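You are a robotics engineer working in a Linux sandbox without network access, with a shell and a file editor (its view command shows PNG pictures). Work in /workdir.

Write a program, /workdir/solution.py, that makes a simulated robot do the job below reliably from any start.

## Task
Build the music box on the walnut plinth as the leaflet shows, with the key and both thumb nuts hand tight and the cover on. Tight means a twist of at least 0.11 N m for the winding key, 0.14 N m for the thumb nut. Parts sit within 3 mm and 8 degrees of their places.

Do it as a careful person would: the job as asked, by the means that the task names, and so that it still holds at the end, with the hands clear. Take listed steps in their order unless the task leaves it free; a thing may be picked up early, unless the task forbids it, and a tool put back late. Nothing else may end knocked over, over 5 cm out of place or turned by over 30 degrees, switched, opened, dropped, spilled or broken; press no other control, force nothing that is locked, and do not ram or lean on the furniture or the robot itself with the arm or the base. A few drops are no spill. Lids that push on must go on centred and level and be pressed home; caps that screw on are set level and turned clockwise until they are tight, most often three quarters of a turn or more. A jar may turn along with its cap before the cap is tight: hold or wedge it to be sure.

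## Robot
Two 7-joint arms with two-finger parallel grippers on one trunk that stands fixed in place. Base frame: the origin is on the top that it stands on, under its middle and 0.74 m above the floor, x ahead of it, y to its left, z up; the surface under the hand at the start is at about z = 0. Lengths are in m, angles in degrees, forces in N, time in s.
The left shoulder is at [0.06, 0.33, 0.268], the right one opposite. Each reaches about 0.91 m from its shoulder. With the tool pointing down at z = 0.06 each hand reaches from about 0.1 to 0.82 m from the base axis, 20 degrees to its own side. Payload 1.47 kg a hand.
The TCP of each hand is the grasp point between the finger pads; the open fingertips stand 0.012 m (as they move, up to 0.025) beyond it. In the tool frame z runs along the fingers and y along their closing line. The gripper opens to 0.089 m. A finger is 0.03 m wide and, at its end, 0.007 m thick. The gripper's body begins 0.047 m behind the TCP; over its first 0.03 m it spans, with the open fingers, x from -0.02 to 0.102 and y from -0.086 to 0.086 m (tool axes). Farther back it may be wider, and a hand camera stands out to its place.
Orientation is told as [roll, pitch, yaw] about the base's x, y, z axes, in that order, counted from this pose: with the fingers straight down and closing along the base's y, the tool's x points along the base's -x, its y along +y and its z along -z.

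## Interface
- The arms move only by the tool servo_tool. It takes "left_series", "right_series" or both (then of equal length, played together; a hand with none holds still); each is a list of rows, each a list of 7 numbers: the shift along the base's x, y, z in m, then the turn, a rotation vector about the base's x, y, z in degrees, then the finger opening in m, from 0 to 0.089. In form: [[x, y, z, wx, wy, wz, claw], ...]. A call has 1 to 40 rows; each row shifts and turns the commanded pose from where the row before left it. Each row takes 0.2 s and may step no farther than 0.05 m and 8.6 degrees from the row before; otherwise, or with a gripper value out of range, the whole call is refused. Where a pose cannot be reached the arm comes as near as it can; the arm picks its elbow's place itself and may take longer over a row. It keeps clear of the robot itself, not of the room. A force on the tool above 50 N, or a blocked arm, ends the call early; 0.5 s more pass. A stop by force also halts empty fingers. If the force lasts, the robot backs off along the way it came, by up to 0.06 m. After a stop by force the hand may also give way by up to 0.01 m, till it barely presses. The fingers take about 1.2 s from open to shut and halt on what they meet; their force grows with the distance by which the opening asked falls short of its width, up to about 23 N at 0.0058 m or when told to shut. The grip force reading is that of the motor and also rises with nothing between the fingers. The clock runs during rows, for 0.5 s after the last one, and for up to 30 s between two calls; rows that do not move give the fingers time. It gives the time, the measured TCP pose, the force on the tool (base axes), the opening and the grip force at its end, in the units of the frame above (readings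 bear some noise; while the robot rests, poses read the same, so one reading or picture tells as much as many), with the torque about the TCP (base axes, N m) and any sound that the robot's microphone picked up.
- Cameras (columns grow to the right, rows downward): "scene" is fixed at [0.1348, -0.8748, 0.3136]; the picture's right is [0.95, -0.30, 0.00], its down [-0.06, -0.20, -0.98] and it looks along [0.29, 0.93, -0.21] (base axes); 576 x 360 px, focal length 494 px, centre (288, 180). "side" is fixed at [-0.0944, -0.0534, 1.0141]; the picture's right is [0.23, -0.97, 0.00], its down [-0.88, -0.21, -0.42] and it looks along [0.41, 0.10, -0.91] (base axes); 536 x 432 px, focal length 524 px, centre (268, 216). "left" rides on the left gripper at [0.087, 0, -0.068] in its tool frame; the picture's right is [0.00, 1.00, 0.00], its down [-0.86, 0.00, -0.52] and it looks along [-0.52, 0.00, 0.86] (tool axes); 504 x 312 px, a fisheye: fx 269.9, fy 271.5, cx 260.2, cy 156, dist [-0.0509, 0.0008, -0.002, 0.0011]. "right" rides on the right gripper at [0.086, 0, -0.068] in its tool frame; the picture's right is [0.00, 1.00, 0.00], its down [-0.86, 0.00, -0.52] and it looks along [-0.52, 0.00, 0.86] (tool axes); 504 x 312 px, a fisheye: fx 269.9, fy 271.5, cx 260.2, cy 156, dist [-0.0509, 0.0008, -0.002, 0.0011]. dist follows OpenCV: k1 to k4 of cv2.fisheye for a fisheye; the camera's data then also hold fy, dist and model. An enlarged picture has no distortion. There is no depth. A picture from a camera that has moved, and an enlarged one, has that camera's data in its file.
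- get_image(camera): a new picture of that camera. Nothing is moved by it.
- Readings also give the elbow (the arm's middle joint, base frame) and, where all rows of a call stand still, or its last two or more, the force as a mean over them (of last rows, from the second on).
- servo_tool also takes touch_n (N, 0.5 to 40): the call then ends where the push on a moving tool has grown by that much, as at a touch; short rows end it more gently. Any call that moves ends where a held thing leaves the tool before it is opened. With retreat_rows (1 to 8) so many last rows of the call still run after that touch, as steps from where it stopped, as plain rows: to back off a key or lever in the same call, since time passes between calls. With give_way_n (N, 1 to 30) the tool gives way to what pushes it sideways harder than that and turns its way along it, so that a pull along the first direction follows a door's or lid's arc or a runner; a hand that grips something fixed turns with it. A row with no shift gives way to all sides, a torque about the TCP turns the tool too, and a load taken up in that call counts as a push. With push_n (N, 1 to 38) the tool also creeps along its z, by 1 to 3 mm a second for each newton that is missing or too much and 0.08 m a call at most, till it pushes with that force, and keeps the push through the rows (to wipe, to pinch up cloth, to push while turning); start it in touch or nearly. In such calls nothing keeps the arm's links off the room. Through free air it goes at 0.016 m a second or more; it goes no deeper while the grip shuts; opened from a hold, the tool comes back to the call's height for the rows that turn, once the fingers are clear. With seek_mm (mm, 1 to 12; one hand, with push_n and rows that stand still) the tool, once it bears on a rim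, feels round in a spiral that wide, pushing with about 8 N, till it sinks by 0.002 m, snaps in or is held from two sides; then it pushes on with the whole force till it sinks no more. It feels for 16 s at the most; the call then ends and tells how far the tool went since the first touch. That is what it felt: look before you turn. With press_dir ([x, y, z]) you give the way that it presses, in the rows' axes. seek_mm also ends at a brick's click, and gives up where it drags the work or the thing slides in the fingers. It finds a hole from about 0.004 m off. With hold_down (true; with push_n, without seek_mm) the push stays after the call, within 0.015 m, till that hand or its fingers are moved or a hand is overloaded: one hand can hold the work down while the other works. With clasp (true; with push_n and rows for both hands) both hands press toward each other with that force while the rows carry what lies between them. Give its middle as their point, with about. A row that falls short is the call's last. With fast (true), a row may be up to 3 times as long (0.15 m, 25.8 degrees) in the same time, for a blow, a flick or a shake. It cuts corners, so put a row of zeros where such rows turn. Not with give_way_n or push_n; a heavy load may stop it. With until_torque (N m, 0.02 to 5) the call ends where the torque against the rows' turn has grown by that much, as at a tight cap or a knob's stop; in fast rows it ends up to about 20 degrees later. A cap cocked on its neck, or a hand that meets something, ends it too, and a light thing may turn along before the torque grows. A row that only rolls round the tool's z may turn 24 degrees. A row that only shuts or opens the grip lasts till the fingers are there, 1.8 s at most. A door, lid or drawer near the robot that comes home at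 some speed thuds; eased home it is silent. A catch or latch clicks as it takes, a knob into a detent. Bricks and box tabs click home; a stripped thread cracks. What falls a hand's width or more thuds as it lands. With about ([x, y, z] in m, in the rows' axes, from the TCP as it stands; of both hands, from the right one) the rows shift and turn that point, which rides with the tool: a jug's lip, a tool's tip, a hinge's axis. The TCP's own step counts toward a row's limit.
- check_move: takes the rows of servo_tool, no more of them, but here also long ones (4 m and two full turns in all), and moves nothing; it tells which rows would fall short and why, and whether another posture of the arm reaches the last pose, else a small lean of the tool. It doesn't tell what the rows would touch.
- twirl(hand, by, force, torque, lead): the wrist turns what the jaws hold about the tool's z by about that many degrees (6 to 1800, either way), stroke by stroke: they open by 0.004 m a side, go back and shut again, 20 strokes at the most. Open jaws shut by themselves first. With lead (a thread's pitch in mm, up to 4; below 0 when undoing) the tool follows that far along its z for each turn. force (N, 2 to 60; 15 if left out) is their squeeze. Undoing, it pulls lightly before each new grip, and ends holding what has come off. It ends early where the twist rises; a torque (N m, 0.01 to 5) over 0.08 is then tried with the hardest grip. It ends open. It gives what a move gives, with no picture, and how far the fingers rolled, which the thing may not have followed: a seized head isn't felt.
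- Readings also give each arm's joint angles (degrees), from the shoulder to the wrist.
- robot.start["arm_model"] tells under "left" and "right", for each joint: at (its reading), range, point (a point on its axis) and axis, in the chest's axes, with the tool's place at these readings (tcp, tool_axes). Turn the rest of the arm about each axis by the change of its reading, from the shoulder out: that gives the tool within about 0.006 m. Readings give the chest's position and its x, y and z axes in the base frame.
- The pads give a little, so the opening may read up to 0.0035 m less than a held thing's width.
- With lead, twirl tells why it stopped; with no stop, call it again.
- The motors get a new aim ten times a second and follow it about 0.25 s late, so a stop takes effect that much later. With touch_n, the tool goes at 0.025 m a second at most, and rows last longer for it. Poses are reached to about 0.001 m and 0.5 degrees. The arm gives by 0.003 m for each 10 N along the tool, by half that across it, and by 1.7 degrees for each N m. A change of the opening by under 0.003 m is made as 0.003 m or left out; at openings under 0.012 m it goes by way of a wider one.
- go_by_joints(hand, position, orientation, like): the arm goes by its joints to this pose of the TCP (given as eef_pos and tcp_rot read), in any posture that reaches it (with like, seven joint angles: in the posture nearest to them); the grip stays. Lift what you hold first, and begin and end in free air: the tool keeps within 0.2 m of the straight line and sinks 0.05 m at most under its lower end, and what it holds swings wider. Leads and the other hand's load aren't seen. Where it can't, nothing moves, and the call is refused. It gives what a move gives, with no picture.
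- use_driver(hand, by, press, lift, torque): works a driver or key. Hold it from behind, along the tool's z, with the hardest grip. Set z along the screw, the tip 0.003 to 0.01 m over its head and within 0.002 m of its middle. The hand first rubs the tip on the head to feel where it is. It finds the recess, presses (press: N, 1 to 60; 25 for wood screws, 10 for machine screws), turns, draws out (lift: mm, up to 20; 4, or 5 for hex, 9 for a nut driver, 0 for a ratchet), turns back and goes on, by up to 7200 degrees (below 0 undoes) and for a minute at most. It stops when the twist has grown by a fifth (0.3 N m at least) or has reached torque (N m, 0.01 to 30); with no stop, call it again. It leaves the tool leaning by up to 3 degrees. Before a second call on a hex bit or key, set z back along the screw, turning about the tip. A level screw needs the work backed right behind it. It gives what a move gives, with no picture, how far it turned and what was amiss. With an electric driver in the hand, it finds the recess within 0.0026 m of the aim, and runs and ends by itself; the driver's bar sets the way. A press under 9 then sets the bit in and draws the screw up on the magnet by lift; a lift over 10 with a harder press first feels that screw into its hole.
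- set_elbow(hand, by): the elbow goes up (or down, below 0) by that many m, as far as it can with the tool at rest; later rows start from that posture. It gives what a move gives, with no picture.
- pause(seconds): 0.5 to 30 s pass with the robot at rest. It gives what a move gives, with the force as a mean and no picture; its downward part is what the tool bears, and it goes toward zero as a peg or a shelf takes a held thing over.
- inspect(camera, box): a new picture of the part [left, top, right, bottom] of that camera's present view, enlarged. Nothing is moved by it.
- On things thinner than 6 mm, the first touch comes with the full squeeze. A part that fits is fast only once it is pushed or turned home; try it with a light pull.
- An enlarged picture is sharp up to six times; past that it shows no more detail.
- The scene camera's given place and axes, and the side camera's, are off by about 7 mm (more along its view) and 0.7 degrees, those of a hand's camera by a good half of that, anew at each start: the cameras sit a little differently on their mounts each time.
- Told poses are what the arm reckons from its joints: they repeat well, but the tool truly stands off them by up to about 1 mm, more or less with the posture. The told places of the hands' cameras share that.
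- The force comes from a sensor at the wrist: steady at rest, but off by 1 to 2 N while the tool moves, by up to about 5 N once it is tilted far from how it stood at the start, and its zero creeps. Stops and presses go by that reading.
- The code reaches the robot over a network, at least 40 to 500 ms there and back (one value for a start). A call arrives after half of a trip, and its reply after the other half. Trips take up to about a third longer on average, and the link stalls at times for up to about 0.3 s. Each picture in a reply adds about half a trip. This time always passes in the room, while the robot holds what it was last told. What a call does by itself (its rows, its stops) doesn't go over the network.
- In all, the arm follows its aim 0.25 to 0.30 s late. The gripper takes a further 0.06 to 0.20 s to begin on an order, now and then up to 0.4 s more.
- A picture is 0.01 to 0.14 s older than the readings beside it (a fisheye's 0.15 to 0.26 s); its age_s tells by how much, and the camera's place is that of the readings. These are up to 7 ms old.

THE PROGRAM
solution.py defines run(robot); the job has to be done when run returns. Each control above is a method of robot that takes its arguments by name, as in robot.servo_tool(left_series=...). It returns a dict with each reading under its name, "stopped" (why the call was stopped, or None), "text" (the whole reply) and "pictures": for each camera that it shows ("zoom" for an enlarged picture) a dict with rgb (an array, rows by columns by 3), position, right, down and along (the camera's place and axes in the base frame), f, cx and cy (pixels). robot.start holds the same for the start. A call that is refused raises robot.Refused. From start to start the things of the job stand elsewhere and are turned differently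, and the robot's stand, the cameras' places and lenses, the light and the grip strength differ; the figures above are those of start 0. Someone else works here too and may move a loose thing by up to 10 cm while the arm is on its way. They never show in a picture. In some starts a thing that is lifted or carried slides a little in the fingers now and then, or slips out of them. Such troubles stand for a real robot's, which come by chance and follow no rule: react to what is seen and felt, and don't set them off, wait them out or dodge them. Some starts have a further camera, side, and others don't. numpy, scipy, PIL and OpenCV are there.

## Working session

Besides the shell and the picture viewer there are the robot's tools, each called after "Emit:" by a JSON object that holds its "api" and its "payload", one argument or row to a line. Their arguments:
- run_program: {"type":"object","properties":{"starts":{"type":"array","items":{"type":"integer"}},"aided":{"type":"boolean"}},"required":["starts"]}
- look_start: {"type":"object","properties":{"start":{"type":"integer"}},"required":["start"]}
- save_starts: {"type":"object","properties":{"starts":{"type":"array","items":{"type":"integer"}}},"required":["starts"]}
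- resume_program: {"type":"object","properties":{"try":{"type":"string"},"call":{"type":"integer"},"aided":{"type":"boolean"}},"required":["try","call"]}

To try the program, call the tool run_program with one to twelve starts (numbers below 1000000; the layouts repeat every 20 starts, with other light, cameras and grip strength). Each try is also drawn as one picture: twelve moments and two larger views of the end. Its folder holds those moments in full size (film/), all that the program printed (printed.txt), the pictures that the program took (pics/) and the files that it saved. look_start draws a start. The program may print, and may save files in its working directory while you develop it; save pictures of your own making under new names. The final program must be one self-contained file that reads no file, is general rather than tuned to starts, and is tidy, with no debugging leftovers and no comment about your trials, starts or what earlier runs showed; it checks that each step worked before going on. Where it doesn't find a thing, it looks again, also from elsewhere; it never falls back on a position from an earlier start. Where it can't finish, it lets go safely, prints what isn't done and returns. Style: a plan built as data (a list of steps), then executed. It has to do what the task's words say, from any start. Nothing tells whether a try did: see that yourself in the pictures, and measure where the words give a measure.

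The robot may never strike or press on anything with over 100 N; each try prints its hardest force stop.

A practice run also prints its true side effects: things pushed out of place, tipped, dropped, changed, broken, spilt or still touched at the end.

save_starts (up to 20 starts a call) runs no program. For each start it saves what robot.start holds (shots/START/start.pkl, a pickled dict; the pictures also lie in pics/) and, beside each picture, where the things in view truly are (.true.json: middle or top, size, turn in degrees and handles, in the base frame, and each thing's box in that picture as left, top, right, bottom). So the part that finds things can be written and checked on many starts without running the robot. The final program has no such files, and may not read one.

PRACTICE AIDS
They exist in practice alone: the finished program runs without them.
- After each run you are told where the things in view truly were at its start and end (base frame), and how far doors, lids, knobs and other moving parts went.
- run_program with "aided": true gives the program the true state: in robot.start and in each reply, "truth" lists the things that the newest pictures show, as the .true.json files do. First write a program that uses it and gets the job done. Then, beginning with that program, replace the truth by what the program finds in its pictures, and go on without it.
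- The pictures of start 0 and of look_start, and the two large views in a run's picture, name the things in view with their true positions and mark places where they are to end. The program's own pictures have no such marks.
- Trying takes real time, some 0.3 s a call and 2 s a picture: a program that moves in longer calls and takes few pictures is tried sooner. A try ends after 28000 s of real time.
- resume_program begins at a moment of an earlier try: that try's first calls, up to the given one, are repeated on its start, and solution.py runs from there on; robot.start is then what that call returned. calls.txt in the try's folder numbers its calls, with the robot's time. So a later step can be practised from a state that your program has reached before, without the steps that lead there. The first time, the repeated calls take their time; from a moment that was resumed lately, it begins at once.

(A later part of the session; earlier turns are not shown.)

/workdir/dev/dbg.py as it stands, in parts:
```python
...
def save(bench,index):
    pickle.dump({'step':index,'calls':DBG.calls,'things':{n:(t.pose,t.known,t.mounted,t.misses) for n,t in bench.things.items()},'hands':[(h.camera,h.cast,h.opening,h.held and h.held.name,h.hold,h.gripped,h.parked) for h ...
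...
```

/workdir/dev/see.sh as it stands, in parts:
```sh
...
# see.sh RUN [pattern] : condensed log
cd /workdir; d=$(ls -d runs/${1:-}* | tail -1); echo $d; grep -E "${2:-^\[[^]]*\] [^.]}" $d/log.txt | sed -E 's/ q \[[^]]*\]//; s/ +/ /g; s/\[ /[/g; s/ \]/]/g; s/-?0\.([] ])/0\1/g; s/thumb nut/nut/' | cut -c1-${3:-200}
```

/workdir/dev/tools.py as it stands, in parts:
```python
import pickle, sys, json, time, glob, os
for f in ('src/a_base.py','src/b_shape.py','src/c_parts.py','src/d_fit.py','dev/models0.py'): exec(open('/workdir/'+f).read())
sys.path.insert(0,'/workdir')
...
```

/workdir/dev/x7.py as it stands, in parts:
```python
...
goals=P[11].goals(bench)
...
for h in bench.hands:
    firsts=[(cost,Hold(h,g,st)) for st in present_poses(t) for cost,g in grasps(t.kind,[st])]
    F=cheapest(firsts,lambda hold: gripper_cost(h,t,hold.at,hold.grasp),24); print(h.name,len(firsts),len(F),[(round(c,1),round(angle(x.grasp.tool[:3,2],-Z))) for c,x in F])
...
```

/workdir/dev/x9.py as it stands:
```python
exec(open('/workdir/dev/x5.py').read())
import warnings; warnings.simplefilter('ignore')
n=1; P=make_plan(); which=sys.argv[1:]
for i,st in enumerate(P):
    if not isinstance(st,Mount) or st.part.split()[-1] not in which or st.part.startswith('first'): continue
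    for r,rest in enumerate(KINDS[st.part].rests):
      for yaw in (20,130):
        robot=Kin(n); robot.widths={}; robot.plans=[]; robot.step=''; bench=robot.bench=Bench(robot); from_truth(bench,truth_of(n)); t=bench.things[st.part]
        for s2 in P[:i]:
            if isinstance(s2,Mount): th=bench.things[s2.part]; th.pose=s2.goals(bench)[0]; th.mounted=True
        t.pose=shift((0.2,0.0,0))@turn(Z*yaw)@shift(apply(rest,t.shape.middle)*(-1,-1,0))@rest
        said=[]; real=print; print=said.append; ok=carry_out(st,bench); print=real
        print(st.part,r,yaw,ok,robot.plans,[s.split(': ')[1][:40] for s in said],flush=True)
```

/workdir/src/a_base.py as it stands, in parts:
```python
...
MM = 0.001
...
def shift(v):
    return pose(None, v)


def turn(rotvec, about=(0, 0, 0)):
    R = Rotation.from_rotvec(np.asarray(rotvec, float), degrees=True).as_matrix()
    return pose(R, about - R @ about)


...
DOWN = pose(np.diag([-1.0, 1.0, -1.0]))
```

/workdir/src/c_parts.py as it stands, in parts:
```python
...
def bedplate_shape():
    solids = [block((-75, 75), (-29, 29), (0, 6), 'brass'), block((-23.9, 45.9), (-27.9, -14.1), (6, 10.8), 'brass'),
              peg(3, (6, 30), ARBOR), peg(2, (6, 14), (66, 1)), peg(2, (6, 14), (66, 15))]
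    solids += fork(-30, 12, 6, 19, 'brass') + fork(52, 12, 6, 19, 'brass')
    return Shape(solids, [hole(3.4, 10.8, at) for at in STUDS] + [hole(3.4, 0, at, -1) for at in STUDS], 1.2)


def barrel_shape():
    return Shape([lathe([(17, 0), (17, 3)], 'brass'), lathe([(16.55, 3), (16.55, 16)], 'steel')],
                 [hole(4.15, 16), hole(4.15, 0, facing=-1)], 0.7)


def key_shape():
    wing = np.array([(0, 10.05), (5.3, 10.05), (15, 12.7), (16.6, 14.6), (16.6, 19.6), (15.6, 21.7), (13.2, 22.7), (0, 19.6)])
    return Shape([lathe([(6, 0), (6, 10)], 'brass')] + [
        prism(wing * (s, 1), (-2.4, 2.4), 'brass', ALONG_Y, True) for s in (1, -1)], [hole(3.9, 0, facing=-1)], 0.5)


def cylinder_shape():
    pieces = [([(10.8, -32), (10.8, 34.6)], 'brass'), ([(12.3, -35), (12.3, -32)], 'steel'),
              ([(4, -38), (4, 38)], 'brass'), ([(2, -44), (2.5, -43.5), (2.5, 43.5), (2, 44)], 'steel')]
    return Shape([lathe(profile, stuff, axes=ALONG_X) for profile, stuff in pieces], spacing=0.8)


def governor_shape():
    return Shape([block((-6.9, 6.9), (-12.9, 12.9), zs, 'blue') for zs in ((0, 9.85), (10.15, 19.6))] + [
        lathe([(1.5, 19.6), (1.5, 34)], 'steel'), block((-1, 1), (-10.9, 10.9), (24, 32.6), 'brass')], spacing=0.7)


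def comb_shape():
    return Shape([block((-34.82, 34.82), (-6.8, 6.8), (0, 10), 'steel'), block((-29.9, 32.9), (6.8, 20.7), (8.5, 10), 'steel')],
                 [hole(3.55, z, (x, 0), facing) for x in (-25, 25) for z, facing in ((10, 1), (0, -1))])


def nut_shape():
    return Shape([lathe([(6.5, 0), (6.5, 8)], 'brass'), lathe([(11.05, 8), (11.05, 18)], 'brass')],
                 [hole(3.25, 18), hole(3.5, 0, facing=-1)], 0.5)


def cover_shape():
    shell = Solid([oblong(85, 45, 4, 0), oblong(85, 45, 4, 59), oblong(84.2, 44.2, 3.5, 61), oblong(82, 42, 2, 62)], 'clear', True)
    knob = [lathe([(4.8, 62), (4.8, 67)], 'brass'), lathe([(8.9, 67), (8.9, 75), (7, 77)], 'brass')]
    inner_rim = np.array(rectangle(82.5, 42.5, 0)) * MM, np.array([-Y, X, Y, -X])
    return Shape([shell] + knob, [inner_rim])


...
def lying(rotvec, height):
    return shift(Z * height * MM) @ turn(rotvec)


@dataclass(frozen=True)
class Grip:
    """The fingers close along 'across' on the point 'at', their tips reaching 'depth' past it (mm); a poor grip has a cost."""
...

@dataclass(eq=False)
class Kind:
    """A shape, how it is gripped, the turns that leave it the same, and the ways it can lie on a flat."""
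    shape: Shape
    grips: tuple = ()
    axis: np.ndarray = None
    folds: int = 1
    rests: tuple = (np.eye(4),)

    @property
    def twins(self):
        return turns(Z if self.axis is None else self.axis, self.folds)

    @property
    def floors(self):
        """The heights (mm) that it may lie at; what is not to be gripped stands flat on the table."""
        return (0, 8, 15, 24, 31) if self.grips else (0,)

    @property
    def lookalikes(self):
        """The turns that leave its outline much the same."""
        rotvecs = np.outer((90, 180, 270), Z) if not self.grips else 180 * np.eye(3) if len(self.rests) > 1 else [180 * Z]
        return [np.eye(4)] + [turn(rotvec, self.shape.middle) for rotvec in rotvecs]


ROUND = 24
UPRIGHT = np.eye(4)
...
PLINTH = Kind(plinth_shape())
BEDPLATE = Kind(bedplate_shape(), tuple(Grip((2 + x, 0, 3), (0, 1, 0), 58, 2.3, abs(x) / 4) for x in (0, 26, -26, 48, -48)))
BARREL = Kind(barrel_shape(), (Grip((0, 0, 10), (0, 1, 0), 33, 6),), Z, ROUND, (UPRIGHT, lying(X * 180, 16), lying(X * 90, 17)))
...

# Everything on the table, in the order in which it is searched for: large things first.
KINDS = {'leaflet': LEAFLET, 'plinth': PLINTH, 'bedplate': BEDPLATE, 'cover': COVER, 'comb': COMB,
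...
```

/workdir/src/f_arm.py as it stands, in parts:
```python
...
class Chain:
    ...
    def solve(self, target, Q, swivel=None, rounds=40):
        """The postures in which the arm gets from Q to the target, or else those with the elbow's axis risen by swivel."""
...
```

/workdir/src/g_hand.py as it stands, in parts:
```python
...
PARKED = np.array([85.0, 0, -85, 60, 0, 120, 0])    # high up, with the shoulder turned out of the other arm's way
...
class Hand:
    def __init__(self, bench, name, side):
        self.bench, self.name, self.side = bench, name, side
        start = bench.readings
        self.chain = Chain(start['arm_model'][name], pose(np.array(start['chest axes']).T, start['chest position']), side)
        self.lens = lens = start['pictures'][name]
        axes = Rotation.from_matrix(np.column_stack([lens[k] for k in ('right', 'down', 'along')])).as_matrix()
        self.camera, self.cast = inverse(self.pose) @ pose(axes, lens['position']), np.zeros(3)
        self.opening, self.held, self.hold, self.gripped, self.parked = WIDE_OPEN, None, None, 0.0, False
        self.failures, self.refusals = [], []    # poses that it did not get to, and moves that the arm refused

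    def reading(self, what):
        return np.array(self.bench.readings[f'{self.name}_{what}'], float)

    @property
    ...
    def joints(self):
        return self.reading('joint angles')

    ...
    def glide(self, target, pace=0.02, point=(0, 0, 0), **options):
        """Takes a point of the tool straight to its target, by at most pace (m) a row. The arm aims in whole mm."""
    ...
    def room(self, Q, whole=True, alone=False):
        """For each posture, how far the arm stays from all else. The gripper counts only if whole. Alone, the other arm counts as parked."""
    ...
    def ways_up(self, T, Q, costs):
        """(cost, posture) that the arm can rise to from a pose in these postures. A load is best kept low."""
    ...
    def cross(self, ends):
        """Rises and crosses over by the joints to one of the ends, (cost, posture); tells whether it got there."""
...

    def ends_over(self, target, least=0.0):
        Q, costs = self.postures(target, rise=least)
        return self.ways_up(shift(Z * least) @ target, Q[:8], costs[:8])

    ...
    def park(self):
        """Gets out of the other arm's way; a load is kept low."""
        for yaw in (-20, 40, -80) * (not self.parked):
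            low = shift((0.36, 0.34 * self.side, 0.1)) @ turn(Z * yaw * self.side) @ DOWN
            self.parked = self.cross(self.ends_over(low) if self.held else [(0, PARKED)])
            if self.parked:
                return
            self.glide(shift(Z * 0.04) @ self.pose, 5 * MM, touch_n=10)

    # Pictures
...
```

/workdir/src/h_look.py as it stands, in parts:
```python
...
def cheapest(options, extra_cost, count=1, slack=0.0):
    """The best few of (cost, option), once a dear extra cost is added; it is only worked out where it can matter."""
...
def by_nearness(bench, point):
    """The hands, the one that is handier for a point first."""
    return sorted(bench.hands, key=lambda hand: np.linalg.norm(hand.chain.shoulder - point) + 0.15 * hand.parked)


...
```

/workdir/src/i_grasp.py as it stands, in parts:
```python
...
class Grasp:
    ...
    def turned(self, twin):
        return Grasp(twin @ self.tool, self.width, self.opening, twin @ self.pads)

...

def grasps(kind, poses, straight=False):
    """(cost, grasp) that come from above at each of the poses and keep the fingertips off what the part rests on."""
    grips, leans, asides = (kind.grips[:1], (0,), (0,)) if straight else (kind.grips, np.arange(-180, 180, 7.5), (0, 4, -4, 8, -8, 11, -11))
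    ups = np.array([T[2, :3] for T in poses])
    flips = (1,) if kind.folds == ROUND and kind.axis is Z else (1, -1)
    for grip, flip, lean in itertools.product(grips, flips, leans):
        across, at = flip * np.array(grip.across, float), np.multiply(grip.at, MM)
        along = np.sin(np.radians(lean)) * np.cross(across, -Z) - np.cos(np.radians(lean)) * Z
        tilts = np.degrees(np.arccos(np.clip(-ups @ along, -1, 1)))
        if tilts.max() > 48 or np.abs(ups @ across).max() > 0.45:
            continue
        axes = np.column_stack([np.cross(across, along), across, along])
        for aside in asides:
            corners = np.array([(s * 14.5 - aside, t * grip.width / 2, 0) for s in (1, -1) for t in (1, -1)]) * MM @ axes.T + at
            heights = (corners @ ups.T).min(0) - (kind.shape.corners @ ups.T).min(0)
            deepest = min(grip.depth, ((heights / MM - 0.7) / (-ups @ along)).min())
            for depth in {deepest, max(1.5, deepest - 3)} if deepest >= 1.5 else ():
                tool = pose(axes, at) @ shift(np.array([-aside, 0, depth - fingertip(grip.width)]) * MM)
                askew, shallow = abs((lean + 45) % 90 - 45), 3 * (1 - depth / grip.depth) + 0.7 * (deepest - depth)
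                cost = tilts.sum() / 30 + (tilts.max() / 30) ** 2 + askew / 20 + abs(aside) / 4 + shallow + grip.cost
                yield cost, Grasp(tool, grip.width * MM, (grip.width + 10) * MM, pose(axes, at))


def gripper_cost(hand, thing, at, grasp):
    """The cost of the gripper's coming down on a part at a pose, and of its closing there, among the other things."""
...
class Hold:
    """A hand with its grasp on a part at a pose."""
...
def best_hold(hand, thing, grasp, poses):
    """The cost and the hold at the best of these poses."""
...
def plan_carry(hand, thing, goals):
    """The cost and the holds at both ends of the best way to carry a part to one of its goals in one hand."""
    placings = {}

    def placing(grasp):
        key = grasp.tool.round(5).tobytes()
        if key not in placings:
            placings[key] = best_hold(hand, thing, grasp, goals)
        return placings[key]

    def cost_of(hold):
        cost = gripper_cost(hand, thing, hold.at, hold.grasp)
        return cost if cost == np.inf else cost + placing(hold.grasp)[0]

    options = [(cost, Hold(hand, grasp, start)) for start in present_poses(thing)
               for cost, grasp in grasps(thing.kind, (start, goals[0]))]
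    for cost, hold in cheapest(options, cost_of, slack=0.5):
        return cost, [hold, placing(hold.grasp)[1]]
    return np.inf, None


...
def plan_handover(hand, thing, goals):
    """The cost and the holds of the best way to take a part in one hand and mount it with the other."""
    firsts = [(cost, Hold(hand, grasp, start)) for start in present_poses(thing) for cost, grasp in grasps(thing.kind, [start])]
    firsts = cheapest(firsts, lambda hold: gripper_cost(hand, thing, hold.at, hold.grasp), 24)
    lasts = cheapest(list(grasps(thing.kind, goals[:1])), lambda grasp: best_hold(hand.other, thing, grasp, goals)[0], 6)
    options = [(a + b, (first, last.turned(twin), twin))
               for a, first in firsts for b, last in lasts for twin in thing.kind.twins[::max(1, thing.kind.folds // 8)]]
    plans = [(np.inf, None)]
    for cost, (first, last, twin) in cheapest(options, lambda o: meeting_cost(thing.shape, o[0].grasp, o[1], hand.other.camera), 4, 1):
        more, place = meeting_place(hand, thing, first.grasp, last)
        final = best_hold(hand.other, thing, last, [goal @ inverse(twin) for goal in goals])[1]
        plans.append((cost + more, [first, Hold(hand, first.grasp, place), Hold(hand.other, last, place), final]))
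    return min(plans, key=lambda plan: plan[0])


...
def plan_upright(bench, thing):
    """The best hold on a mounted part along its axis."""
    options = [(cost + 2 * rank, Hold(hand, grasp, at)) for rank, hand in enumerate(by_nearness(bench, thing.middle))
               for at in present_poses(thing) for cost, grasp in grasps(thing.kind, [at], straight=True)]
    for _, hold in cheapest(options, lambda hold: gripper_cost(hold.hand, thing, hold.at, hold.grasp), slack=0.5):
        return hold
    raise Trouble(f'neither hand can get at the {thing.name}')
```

```bash
cd /workdir && python3 - <<'E'
p='src/c_parts.py'; s=open(p).read()
a=s.index("@dataclass(frozen=True)\nclass Grip"); b=s.index("@dataclass(eq=False)")
s=s[:a]+'''@dataclass(eq=False)
class Grip:
    """The fingers close along 'across' on the point 'at', which lies aside of the pads' middle by one of 'asides'.
    Their tips reach 'depth' past it (all in mm). A poor grip has a cost."""
    at: tuple
    across: np.ndarray
    width: float
    depth: float
    cost: float = 0
    asides: tuple = (0, 4, -4, 8, -8, 11, -11)


'''+s[b:]
a=s.index("BEDPLATE = Kind("); b=s.index("# Everything on the table")
s=s[:a]+'''BEDPLATE = Kind(bedplate_shape(), [Grip((2 + x, 0, 3), Y, 58, 2.3, abs(x) / 4) for x in (0, 26, -26, 48, -48)])
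BARREL = Kind(barrel_shape(), [Grip((0, 0, 10), Y, 33, 6)], Z, ROUND, (UPRIGHT, lying(X * 180, 16), lying(Y * 90, 17)))
KEY = Kind(key_shape(), [Grip((0, 0, 17), Y, 5, 5), Grip((0, 0, 15), X, 34, 4), Grip((0, 0, 5), X, 12, 5)],
           Z, 2, (UPRIGHT, lying(X * 105, 8.4)))
CYLINDER = Kind(cylinder_shape(), [Grip((0, 0, 0), Y, 22, 8), Grip((-15, 0, 0), Y, 22, 8, 3, (0, 8, -8)),
                                   Grip((18, 0, 0), Y, 22, 8, 3, (0, 8, -8)), Grip((0, 0, 8), X, 70, 3.2, 7, (0,))],
                X, ROUND, (lying(Y * 0, 11), lying(Y * 12, 19), lying(Y * -12, 19)))
GOVERNOR = Kind(governor_shape(), [Grip((0, 0, 13), Y, 26, 7), Grip((0, 0, 13), X, 14, 7, 2), Grip((0, 0, 17), Y, 26, 6, 2, (0,)),
                                   Grip((0, 0, 0), Y, 26, 7, 2, (8, -8)), Grip((0, 0, 0), X, 14, 7, 2, (8, -8))],
                Z, 2, (UPRIGHT, lying(Y * 90, 7), lying(X * 90, 13)))
COMB = Kind(comb_shape(), [Grip((0, 0, 5.5), X, 70, 4.5), Grip((0, 0, 10), X, 70, 4, 5, (0,)),
                           Grip((0, 0, 0), X, 70, 4, 2, (0, 11.3, -11.3))],
            rests=(UPRIGHT, lying(X * 180, 10), lying(X * 90, 6.8)))
NUT = Kind(nut_shape(), [Grip((0, 0, 14), Y, 22, 4.5), Grip((0, 0, 2), Y, 13, 4.5, 2, (0, 10.3, -10.3))],
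           Z, ROUND, (UPRIGHT, lying(X * 180, 18), lying(Y * 90, 11)))
COVER = Kind(cover_shape(), [Grip((0, 0, 72), across, 18, 7.5) for across in (Y, X)], Z, 2)

'''+s[b:]
s=s.replace("    grips: tuple = ()\n","    grips: list = ()\n")
open(p,'w').write(s)

p='src/i_grasp.py'; s=open(p).read()
a=s.index("def grasps("); b=s.index("        along = np.sin(np.radians(lean))")
s=s[:a]+'''def grasps(kind, grips, poses):
    """(cost, grasp) that come from above at each of the poses and keep the fingertips off what the part rests on."""
    ups = np.array([T[2, :3] for T in poses])
    flips = (1,) if kind.folds == ROUND and kind.axis is Z else (1, -1)
    for grip, flip, lean in itertools.product(grips, flips, np.arange(-180, 180, 7.5)):
        across, at = flip * grip.across, np.multiply(grip.at, MM)
'''+s[b:]
s=s.replace("        for aside in asides:\n","        for aside in grip.asides:\n")
s=s.replace("for cost, grasp in grasps(thing.kind, (start, goals[0]))]","for cost, grasp in grasps(thing.kind, thing.kind.grips, (start, goals[0]))]")
a=s.index("    firsts = [(cost, Hold(hand, grasp, start))"); b=s.index("    options = [(a + b, (first, last.turned(twin), twin))")
s=s[:a]+'''    kind, firsts, lasts = thing.kind, [], []
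    for grip in kind.grips:
        holds = [(cost, Hold(hand, grasp, at)) for at in present_poses(thing) for cost, grasp in grasps(kind, [grip], [at])]
        firsts += cheapest(holds, lambda hold: gripper_cost(hand, thing, hold.at, hold.grasp), 12)
        lasts += cheapest(grasps(kind, [grip], goals[:1]), lambda grasp: best_hold(hand.other, thing, grasp, goals)[0], 4)
'''+s[b:]
s=s.replace("for twin in thing.kind.twins[::max(1, thing.kind.folds // 8)]]","for twin in kind.twins[::max(1, kind.folds // 8)]]")
a=s.index("    options = [(cost + 2 * rank, Hold(hand, grasp, at))"); b=s.index("    for _, hold in cheapest(options, lambda hold: gripper_cost(hold.hand")
s=s[:a]+'''    straight = [grasp for cost, grasp in grasps(thing.kind, thing.kind.grips[:1], [UPRIGHT]) if cost < 0.1]
    options = [(2 * rank, Hold(hand, grasp, at)) for rank, hand in enumerate(by_nearness(bench, thing.middle))
               for at in present_poses(thing) for grasp in straight]
'''+s[b:]
open(p,'w').write(s)

p='src/g_hand.py'; s=open(p).read()
s=s.replace('''        self.refusals = []
        while len(self.refusals) < 8 and''','''        self.refusals = []
        for _ in range(3):
            if not self.ways_up(self.pose, self.joints[None], np.zeros(1)):
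                self.work_free()
        while len(self.refusals) < 8 and''')
s=s.replace('''    def ends_over(''','''    def work_free(self):
        """Moves a little up, and to the side that leaves the most room."""
        targets = np.array([shift(0.02 * np.array([x, y, 1])) @ self.pose for x in (-1, 0, 1) for y in (-1, 0, 1)])
        Q, reached = self.chain.solve(targets, np.tile(self.joints, (len(targets), 1)))
        self.glide(targets[np.argmax(reached + self.room(Q) + 3 * np.minimum(self.room(Q, False), 0.01))], 5 * MM, touch_n=10)

    def ends_over(''')
s=s.replace('''        for yaw in (-20, 40, -80) * (not self.parked):
            low = shift((0.36, 0.34 * self.side, 0.1)) @ turn(Z * yaw * self.side) @ DOWN
            self.parked = self.cross(self.ends_over(low) if self.held else [(0, PARKED)])
            if self.parked:
                return
            self.glide(shift(Z * 0.04) @ self.pose, 5 * MM, touch_n=10)
''','''        for yaw in (-20, 40, -80) * (not self.parked):
            low = shift((0.36, 0.34 * self.side, 0.1)) @ turn(Z * yaw * self.side) @ DOWN
            self.parked = self.cross(self.ends_over(low) if self.held else [(0, PARKED)])
            if self.parked:
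                return
            self.work_free()
''')
open(p,'w').write(s)
E
sed -i 's/grasps(t.kind,\[/grasps(t.kind,t.kind.grips,[/g' dev/x7.py
sed -i 's/      for yaw in (20,130):/      for yaw in (20,130)[:2*(r>0)]:/' dev/x9.py
(OMP_NUM_THREADS=1 timeout 570 python3 dev/x9.py barrel comb key > /tmp/k0.txt 2>&1 & OMP_NUM_THREADS=1 timeout 570 python3 dev/x9.py nut governor > /tmp/k1.txt 2>&1; wait); cut -c1-260 /tmp/k0.txt /tmp/k1.txt
```

```text
spring barrel 1 20 True ['barr:l0r0*(6s)'] []
spring barrel 1 130 True ['barr:l0r0*(6s)'] []
spring barrel 2 20 True ['barr:r0l0*(12s)'] []
spring barrel 2 130 True ['barr:l0r0*(13s)'] []
winding key 1 20 True ['key:r0l0*(11s)'] []
winding key 1 130 True ['key:r0l0*(11s)'] []
comb 1 20 True ['comb:r0l0*(13s)'] []
comb 1 130 True ['comb:r0l0*(13s)'] []
comb 2 20 True ['comb:r0l0*(12s)'] []
comb 2 130 True ['comb:l0r0*(12s)'] []
governor 1 20 True ['gove:l0r0*(20s)'] []
governor 1 130 True ['gove:r0l0*(20s)'] []
governor 2 20 True ['gove:l0r0*(18s)'] []
governor 2 130 True ['gove:r0l0*(17s)'] []
second thumb nut 1 20 True ['nut:r0l0*(16s)'] []
second thumb nut 1 130 True ['nut:r0l0*(16s)'] []
second thumb nut 2 20 True ['nut:l0r0*(14s)'] []
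second thumb nut 2 130 True ['nut:l0r0*(13s)'] []
```

```bash
cd /workdir && for s in 101 104; do grep -E "track (plinth|bedplate)" runs/030_start$s/log.txt | awk '{for(i=1;i<=NF;i++) if($i ~ /track/) printf "%s:%s ", substr($(i+1),1,1), $(i+2)}'; echo; grep -E "\] !?track" runs/030_start$s/log.txt | grep -vE "plinth|bedplate" | sed -E 's/.*track ([a-z ]*) ([0-9.]+) .*/\1 \2/' | awk '{printf "%s:%s ", substr($(NF-1),1,3), $NF}'; echo;  grep -E "\] load" runs/030_start$s/log.txt | sed -E 's/.*load ([a-z ]*) ([0-9.]+) .*/\1 \2/' | awk '{printf "%s:%s ", substr($(NF-1),1,3), $NF}'; echo; grep -E "\] !?STUDY" runs/030_start$s/log.txt | sed -E 's/.*STUDY ([a-z ]*) ([0-9.]+) .*/\1 \2/' | awk '{printf "%s:%s ", substr($(NF-1),1,3), $NF}'; echo; done; ls runs/030_start101/*track_plinth* | tail -8; grep -E "leaflet" runs/030_start100/log.txt | head -5 | cut -c1-160; ls runs/030_start100/*stock* | head -4
python3 - <<'E'
from PIL import Image
import glob
a=[Image.open(f) for f in sorted(glob.glob('/workdir/runs/030_start101/*track_plinth*'))[-7:][::3]]
W=Image.new('RGB',(sum(i.width for i in a),a[0].height)); x=0
for i in a: W.paste(i,(x,0)); x+=i.width
W.save('/workdir/pics/t.png')
E
```

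```text
b:0.65 b:0.63 p:0.59 p:0.66 b:0.66 b:0.73 b:0.70 b:0.72 b:0.70 b:0.71 b:0.67 b:0.66 p:0.59 p:0.59 p:0.61 p:0.56 p:0.62 p:0.61 p:0.48 p:0.28 p:0.49 p:0.28 p:0.42 p:0.28 p:0.52 p:0.54 
bar:0.61 bar:0.65 key:0.77 key:0.76 key:0.74 key:0.77 key:0.80 key:0.77 key:0.70 key:0.72 cyl:0.49 cyl:0.42 gov:0.73 gov:0.75 com:0.67 com:0.56 nut:0.81 nut:0.80 nut:0.70 nut:0.72 nut:0.75 nut:0.78 nut:0.72 nut:0.75 cov:0.59 cov:0.49 cov:0.61 cov:0.56 
bed:0.61 bed:0.24 bed:0.57 bar:0.56 bar:0.16 bar:0.59 key:0.75 key:0.79 key:0.64 key:0.64 key:0.68 cyl:0.46 cyl:0.41 cyl:0.45 gov:0.73 gov:0.68 gov:0.56 com:0.65 com:0.62 com:0.67 nut:0.76 nut:0.59 nut:0.79 nut:0.77 nut:0.47 nut:0.76 cov:0.52 cov:0.52 cov:0.52 cov:0.55 cov:0.59 cov:0.53 cov:0.60 cov:0.54 cov:0.49 cov:0.45 
pli:0.38 bed:0.52 bed:0.56 bar:0.53 bar:0.63 key:0.67 key:0.70 key:0.70 key:0.70 key:0.73 cyl:0.50 cyl:0.50 gov:0.57 gov:0.55 com:0.58 com:0.78 nut:0.63 nut:0.68 nut:0.68 nut:0.64 nut:0.67 nut:0.78 nut:0.75 nut:0.64 cov:0.41 pli:0.33 pli:0.33 pli:0.32 cov:0.48 cov:0.48 
b:0.59 b:0.59 p:0.64 p:0.47 b:0.53 b:0.58 b:0.68 b:0.69 b:0.74 b:0.75 b:0.52 b:0.59 b:0.59 p:0.54 p:0.60 p:0.77 p:0.76 p:0.50 p:0.51 p:0.55 p:0.46 
bar:0.61 bar:0.64 key:0.78 key:0.77 key:0.79 key:0.78 key:0.81 key:0.80 key:0.81 key:0.82 cyl:0.60 cyl:0.51 gov:0.73 gov:0.74 com:0.71 com:0.69 nut:0.76 nut:0.75 nut:0.75 nut:0.74 nut:0.76 nut:0.80 nut:0.76 nut:0.82 cov:0.56 cov:0.56 
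bed:0.58 bed:0.55 bed:0.54 bar:0.60 bar:0.45 bar:0.54 key:0.73 key:0.37 key:0.61 key:0.66 key:0.59 key:0.60 cyl:0.45 cyl:0.50 cyl:0.48 gov:0.68 gov:0.75 gov:0.69 gov:0.69 com:0.66 com:0.58 com:0.45 nut:0.71 nut:0.77 nut:0.79 nut:0.07 nut:0.80 nut:0.78 cov:0.57 cov:0.32 cov:0.43 
pli:0.46 bed:0.50 bed:0.45 bar:0.55 bar:0.60 key:0.68 key:0.70 key:0.72 key:0.69 key:0.70 cyl:0.62 cyl:0.50 gov:0.59 gov:0.49 gov:0.48 com:0.62 com:0.76 nut:0.74 nut:0.78 nut:0.79 nut:0.66 nut:0.64 nut:0.73 nut:0.72 nut:0.65 cov:0.49 cov:0.46 
runs/030_start101/f0703_track_plinth.jpg
runs/030_start101/f0711_track_plinth.jpg
runs/030_start101/f0725_track_plinth.jpg
runs/030_start101/f0732_track_plinth.jpg
runs/030_start101/f0747_track_plinth.jpg
runs/030_start101/f0755_track_plinth.jpg
runs/030_start101/f0803_track_plinth.jpg
runs/030_start101/f0811_track_plinth.jpg
[  11   21   16]    found leaflet 0.36 [669.1 -59.4  -0. ] [  0.   -0.  -89.2] ERR [61.1  9.6 -0.5] yaw -1 tilt 0/0
[  37   69  255] !  stale leaflet ERR [61.1  9.6 -0.5] yaw -1 tilt 0/0
[  91  210  368] !  stale leaflet ERR [61.1  9.6 -0.5] yaw -1 tilt 0/0
[ 146  322  485] !  stale leaflet ERR [61.1  9.6 -0.5] yaw -1 tilt 0/0
[ 158  374  585] !  stale leaflet ERR [61.1  9.6 -0.5] yaw -1 tilt 0/0
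runs/030_start100/f0011_stock0.jpg
runs/030_start100/f0037_stock0.jpg
runs/030_start100/f0037_stock4.jpg
runs/030_start100/f0037_stock8.jpg
```

View /workdir/pics/t.png

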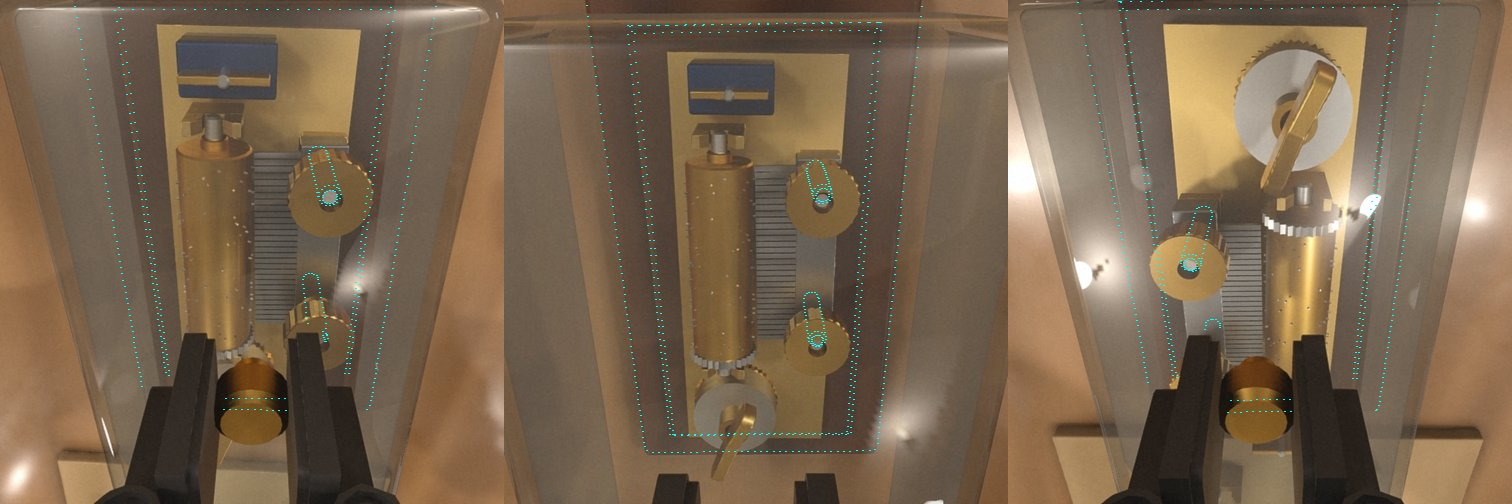

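```bash
cd /workdir && grep -E "\] load" runs/030_start101/log.txt | head -6 | cut -c1-170; grep -E "\] load.*nut" runs/030_start104/log.txt | cut -c1-170; cat src/e_find.py | sed -n '1,153p'
```

```text
[ 111  210  384] load bedplate 0.61 moved [ 0.1 -0.1  0.1] [ 0. -0. -0.] ERR [-0.3 -0.1 -0.8] yaw -0 tilt 0/0
[ 115  214  393] load bedplate 0.24 moved [0.5 0.4 0.2] [-0.6  0.1 -0.2] ERR [ 0.5  0.7 -1. ] yaw 0 tilt 0/0
[ 122  220  403] load bedplate 0.57 moved [-0.6 -0.2 -0.4] [ 0.5 -0.   0.2] ERR [ 0.5  0.7 -0. ] yaw 0 tilt 0/0
[ 165  324  572] load spring barrel 0.56 moved [-0.5 -0.   0.3] [ 0.1  0.3 -0. ] ERR [-0.9  0.7 -0.4] yaw -35 tilt 0/0
[ 169  328  579] load spring barrel 0.16 moved [ 0.7 -0.1  1.9] [-0.2 -1.2  0.1] ERR [ 0.4  0.8 -0. ] yaw -36 tilt 1/1
[ 175  333  586] load spring barrel 0.59 moved [0.5 0.  0. ] [ 0.1  0.1 -0. ] ERR [-0.3  1.1 -0.8] yaw -35 tilt 0/1
[ 622  976 1261] load first thumb nut 0.71 moved [-0.1  0.   0.1] [-0.   0.2  0. ] ERR [-0.8 -0.5 -0.9] yaw -84 tilt 0/0
[ 626  982 1268] load first thumb nut 0.77 moved [-0.1 -0.  -0.2] [-0.1 -0.   0. ] ERR [ 0.1 -0.3 -0.3] yaw -84 tilt 0/0
[ 631  986 1275] load first thumb nut 0.79 moved [ 0.1 -0.   0. ] [-0.  0. -0.] ERR [-0.1 -0.  -0.7] yaw -84 tilt 0/0
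[ 698 1244 1615] load second thumb nut 0.07 moved [-0.6 -0.1 -0.6] [-0.1  0.1  0. ] ERR [-1.1 -0.2  0.9] yaw -92 tilt 0/0
[ 702 1249 1622] load second thumb nut 0.80 moved [0.7 0.  0.9] [-0.  0.  0.] ERR [ 0.1 -0.4 -0.7] yaw -91 tilt 0/0
[ 709 1256 1630] load second thumb nut 0.78 moved [ 0.1  0.1 -0.2] [ 0. -0. -0.] ERR [ 0.5 -0.2 -0.4] yaw -92 tilt 0/0


# ---------------------------------------------------------------------------
# Searching views from above for a kind of thing
# ---------------------------------------------------------------------------

# The range of each stuff's red-over-green and green-over-blue tones, counted from those of the grey fingers.
STUFFS = {'brass': ((-0.2, 1.5), (0.39, 3)), 'steel': ((-0.25, 0.03), (-0.2, 0.05)), 'blue': ((-2, -0.14), (-2, -0.16)),
          'walnut': ((0.15, 1), (-0.05, 0.13)), 'board': ((0.08, 0.18), (0.17, 0.28)), 'paper': ((-0.06, 0.06), (-0.03, 0.06))}
SLANTS = 8


def likeness(tones, stuff):
    """How well the tones suit a stuff, from 0 to 1; glare may be any metal."""
    low, high = np.array(STUFFS[stuff], np.float32).T
    beyond = np.maximum(low - tones[..., 1:], tones[..., 1:] - high).max(-1)
    glare = np.clip((tones[..., 0] - 5.35) * 5, 0, 0.7) * (stuff in ('brass', 'steel'))
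    return np.maximum(np.clip(1 - beyond / 0.1, 0, 1), glare)


def stuff_score(shape, T, views, others=()):
    """How well the views' colours suit what the shape is made of."""
    votes = {}
    for view in views:
        for stuff, points in shape.bodies(apply(inverse(T), view.eye)):
            points = apply(T, points)
            uv = view.project(points)[0]
            uv = uv[view.inside(uv) & view.unblocked(points, others)]
            if len(uv):
                votes.setdefault(stuff, []).extend(likeness(sample(view.smooth(1), uv[None]), stuff)[0])
    return sum(np.mean(v) * len(v) ** 0.5 for v in votes.values()) / (sum(len(v) ** 0.5 for v in votes.values()) + 0.1)


class Chart:
    """The edges, by their slant, and the colours of some views, carried onto level planes at any height."""

    def __init__(self, views, grain=1):
        self.cell, self.storey = 2 * MM * grain, 4 * MM * grain
        self.views, self.sheets, self.layers = views, [self.sheet(view) for view in views], {}
        self.low = np.min([low for low, _ in self.sheets], 0)
        self.size = np.max([np.int_((low - self.low) / self.cell) + channels[0].shape for low, channels in self.sheets], 0)

    def sheet(self, view):
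        """A view as if it looked straight down on the table: its corner, and its channels with what is seen last."""
        outline = view.on_level(view.size * np.array([(0, 0), (0, 1), (1, 0), (1, 1)]), 0)[:, :2]
        low, high = np.maximum(outline.min(0), view.eye[:2] - 0.4), np.minimum(outline.max(0), view.eye[:2] + 0.4)
        xs, ys = np.meshgrid(*(np.arange(a, b, self.cell / 2) for a, b in zip(low, high)), indexing='ij')
        ground = np.stack([xs, ys, 0 * xs], -1)
        uv = view.project(ground)[0]
        tones = sample(view.smooth(np.clip(0.3 * self.cell * view.f / view.eye[2], 1, 4)), uv)
        seen = view.inside(uv[::6, ::6], 4)
        seen[seen] = view.unblocked(ground[::6, ::6][seen])
        seen = np.kron(ndimage.binary_erosion(seen, border_value=1), np.ones((6, 6), np.float32))[:len(xs), :xs.shape[1]]
        gx, gy = np.gradient(tones, axis=(0, 1))
        double = ((gx + 1j * gy) ** 2).sum(-1)
        strength = np.abs(double) / (np.abs(double) + 0.02 ** 2)
        channels = []
        for slant in np.arange(SLANTS) * 2 * np.pi / SLANTS:
            response = np.float32(strength * np.maximum(0, np.cos(np.angle(double) - slant)) ** 2)
            response = cv2.GaussianBlur(response, (0, 0), 1)
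            channels.append(1.5 * (response - cv2.blur(response, (21, 21))))
        channels += [likeness(tones, stuff) for stuff in STUFFS] + [1]
        return low, [np.float32(c * seen)[::2, ::2] for c in channels]

    def layer(self, height, channel):
        if (height, channel) not in self.layers:
            total = np.zeros(self.size, np.float32)
            for view, (low, channels) in zip(self.views, self.sheets):
                scale = view.eye[2] / max(0.03, view.eye[2] - height * self.storey)
                x, y = (view.eye[:2] + scale * (self.low - view.eye[:2]) - low) / self.cell
                total += cv2.warpAffine(channels[channel], np.array([(scale, 0, y), (0, scale, x)]), tuple(self.size[::-1]),
                                        flags=cv2.INTER_LINEAR | cv2.WARP_INVERSE_MAP)
            self.layers[height, channel] = total if channel == -1 else np.int16(200 * total / np.maximum(self.layer(height, -1), 0.9))
        return self.layers[height, channel]

    def mean(self, points, channels):
        """For each cell, the mean of what the channels show at the points, were they counted from that cell."""
        total = np.zeros(self.size, np.int16)
        cells = np.round(points / (self.cell, self.cell, self.storey)).astype(int)
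        for (i, j, height), channel in zip(cells.tolist(), channels):
            n, m = self.size - (abs(i), abs(j))
            if n > 0 and m > 0:
                total[max(0, -i):, max(0, -j):][:n, :m] += self.layer(height, channel)[max(0, i):, max(0, j):][:n, :m]
        return total / np.float32(200 * max(1, len(points)))

    def guesses(self, kind, count, likelihood):
        """The likeliest poses at which a kind's outline and colours fit."""
        best, which, poses = np.full(self.size, -1, np.float32), np.zeros(self.size, int), []
        for rest in kind.rests:
            points, tangents, body, stuffs, halo = template(kind, rest)
            upright = kind.axis is not None and abs(rest[2, :3] @ kind.axis) > 0.99
            around = int(np.clip(np.pi * kind.shape.radius / self.cell, 24, 240))
            for yaw, floor in itertools.product(np.arange(0, 360 / (kind.folds if upright else 1), 360 / around), kind.floors):
                T = shift(Z * floor * MM) @ turn(Z * yaw)
                slants = np.round((np.arctan2(tangents[:, 1], tangents[:, 0]) + np.radians(yaw + 90)) * SLANTS / np.pi).astype(int)
                standing_out = self.mean(apply(T, body), stuffs) * (1 - 0.7 * self.mean(apply(T, halo), [max(stuffs, key=stuffs.count)] * len(halo)))
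                score = self.mean(apply(T, points), slants % SLANTS) * (0.2 + standing_out)
                which[score > best] = len(poses)
                best = np.maximum(best, score)
                poses.append(T @ rest)
        peaks = np.argwhere(best == ndimage.maximum_filter(best, 5))
        found = [(best[i, j], shift((*(self.low + self.cell * np.array([i, j])), 0)) @ poses[which[i, j]])
                 for i, j in peaks[np.argsort(-best[tuple(peaks.T)])[:10 * count]]]
        return [T for _, T in sorted(found, key=lambda f: -f[0] * likelihood(f[1]))[:count]]


def template(kind, rest):
    """A resting thing seen from above: edge points and their directions, inner points and their channels, and points round it."""
    shape, eye = kind.shape, apply(inverse(rest), 2 * Z)
    index = shape.visible(eye)
    tangents = shape.tangents[index] @ rest[:3, :3].T
    length = np.cumsum(shape.weights[index] * np.linalg.norm(tangents[:, :2], axis=1) ** 2)
    chosen = np.searchsorted(length, np.linspace(0, length[-1], 90, endpoint=False))
    inner = [(point, SLANTS + list(STUFFS).index(stuff)) for stuff, points in shape.bodies(eye) for point in points]
    body, channels = zip(*inner[::1 + len(inner) // 25])
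    corners = apply(rest, shape.corners)
    outline = cv2.convexHull(np.float32((corners[:, None, :2] + circle(6, 0, corners=8)[:, :2] * MM).reshape(-1, 2)))[:, 0]
    along = np.cumsum(np.linalg.norm(outline - np.roll(outline, 1, 0), axis=1))
    halo = [np.interp(np.arange(16) * along[-1] / 16, along, c, period=along[-1]) for c in outline.T]
    halo = np.column_stack(halo + [np.full(16, corners[:, 2].min())])
    return apply(rest, shape.points[index[chosen]]), tangents[chosen], apply(rest, body), channels, halo


def merit(shape, T, views, others):
    """How well the views bear out a shape at a pose, by edges and by colours; 0 where it would float or lie in a thing."""
    body = apply(T, np.vstack([points for _, points, _ in shape.inner_points]))
    buried = np.any([other.hull.distance(apply(inverse(P), body)) < 0 for other, P in others] + [body[:, 2] < -2 * MM], 0)
    afloat = apply(T, shape.corners)[:, 2].min() > 0.025 and all(gap(shape, T, other, P) > 9 * MM for other, P in others)
    if buried.mean() > 0.3 or afloat:
        return 0.0
    return (edge_score(shape, T, views, others) * (0.25 + 0.75 * stuff_score(shape, T, views, others))
            * min(1.0, 2 * in_sight(shape, T, views, others)))


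def leeway(kind):
    """The prior on a roughly known pose."""
    return stiffness(5, 8) if kind.grips else stiffness((5 * kind.shape.grain, 5 * kind.shape.grain, 0.1), (0.01, 0.01, 6))


def refined(kind, starts, views, others):
    """(merit, pose) of a kind of thing, fitted to the views from each of the starting poses, the best first."""
    shape, found = kind.shape, []
    for T in starts:
        middle = apply(T, shape.middle)
        near = [v for v in views if v.inside(v.project(middle)[0], -v.f * shape.radius / v.eye[2])]
        T = fit(shape, T, near, (6, 4, 3, 2, 1.5, 1, 0.7), leeway(kind), others)
        found.append((merit(shape, T, near, others), T))
    return sorted(found, key=lambda f: -f[0])


def turned_right(kind, T, views, others):
    """The merit and the pose of whichever of a pose's lookalikes fits best."""
    return refined(kind, [T @ lookalike for lookalike in kind.lookalikes], views, others)[0]
```

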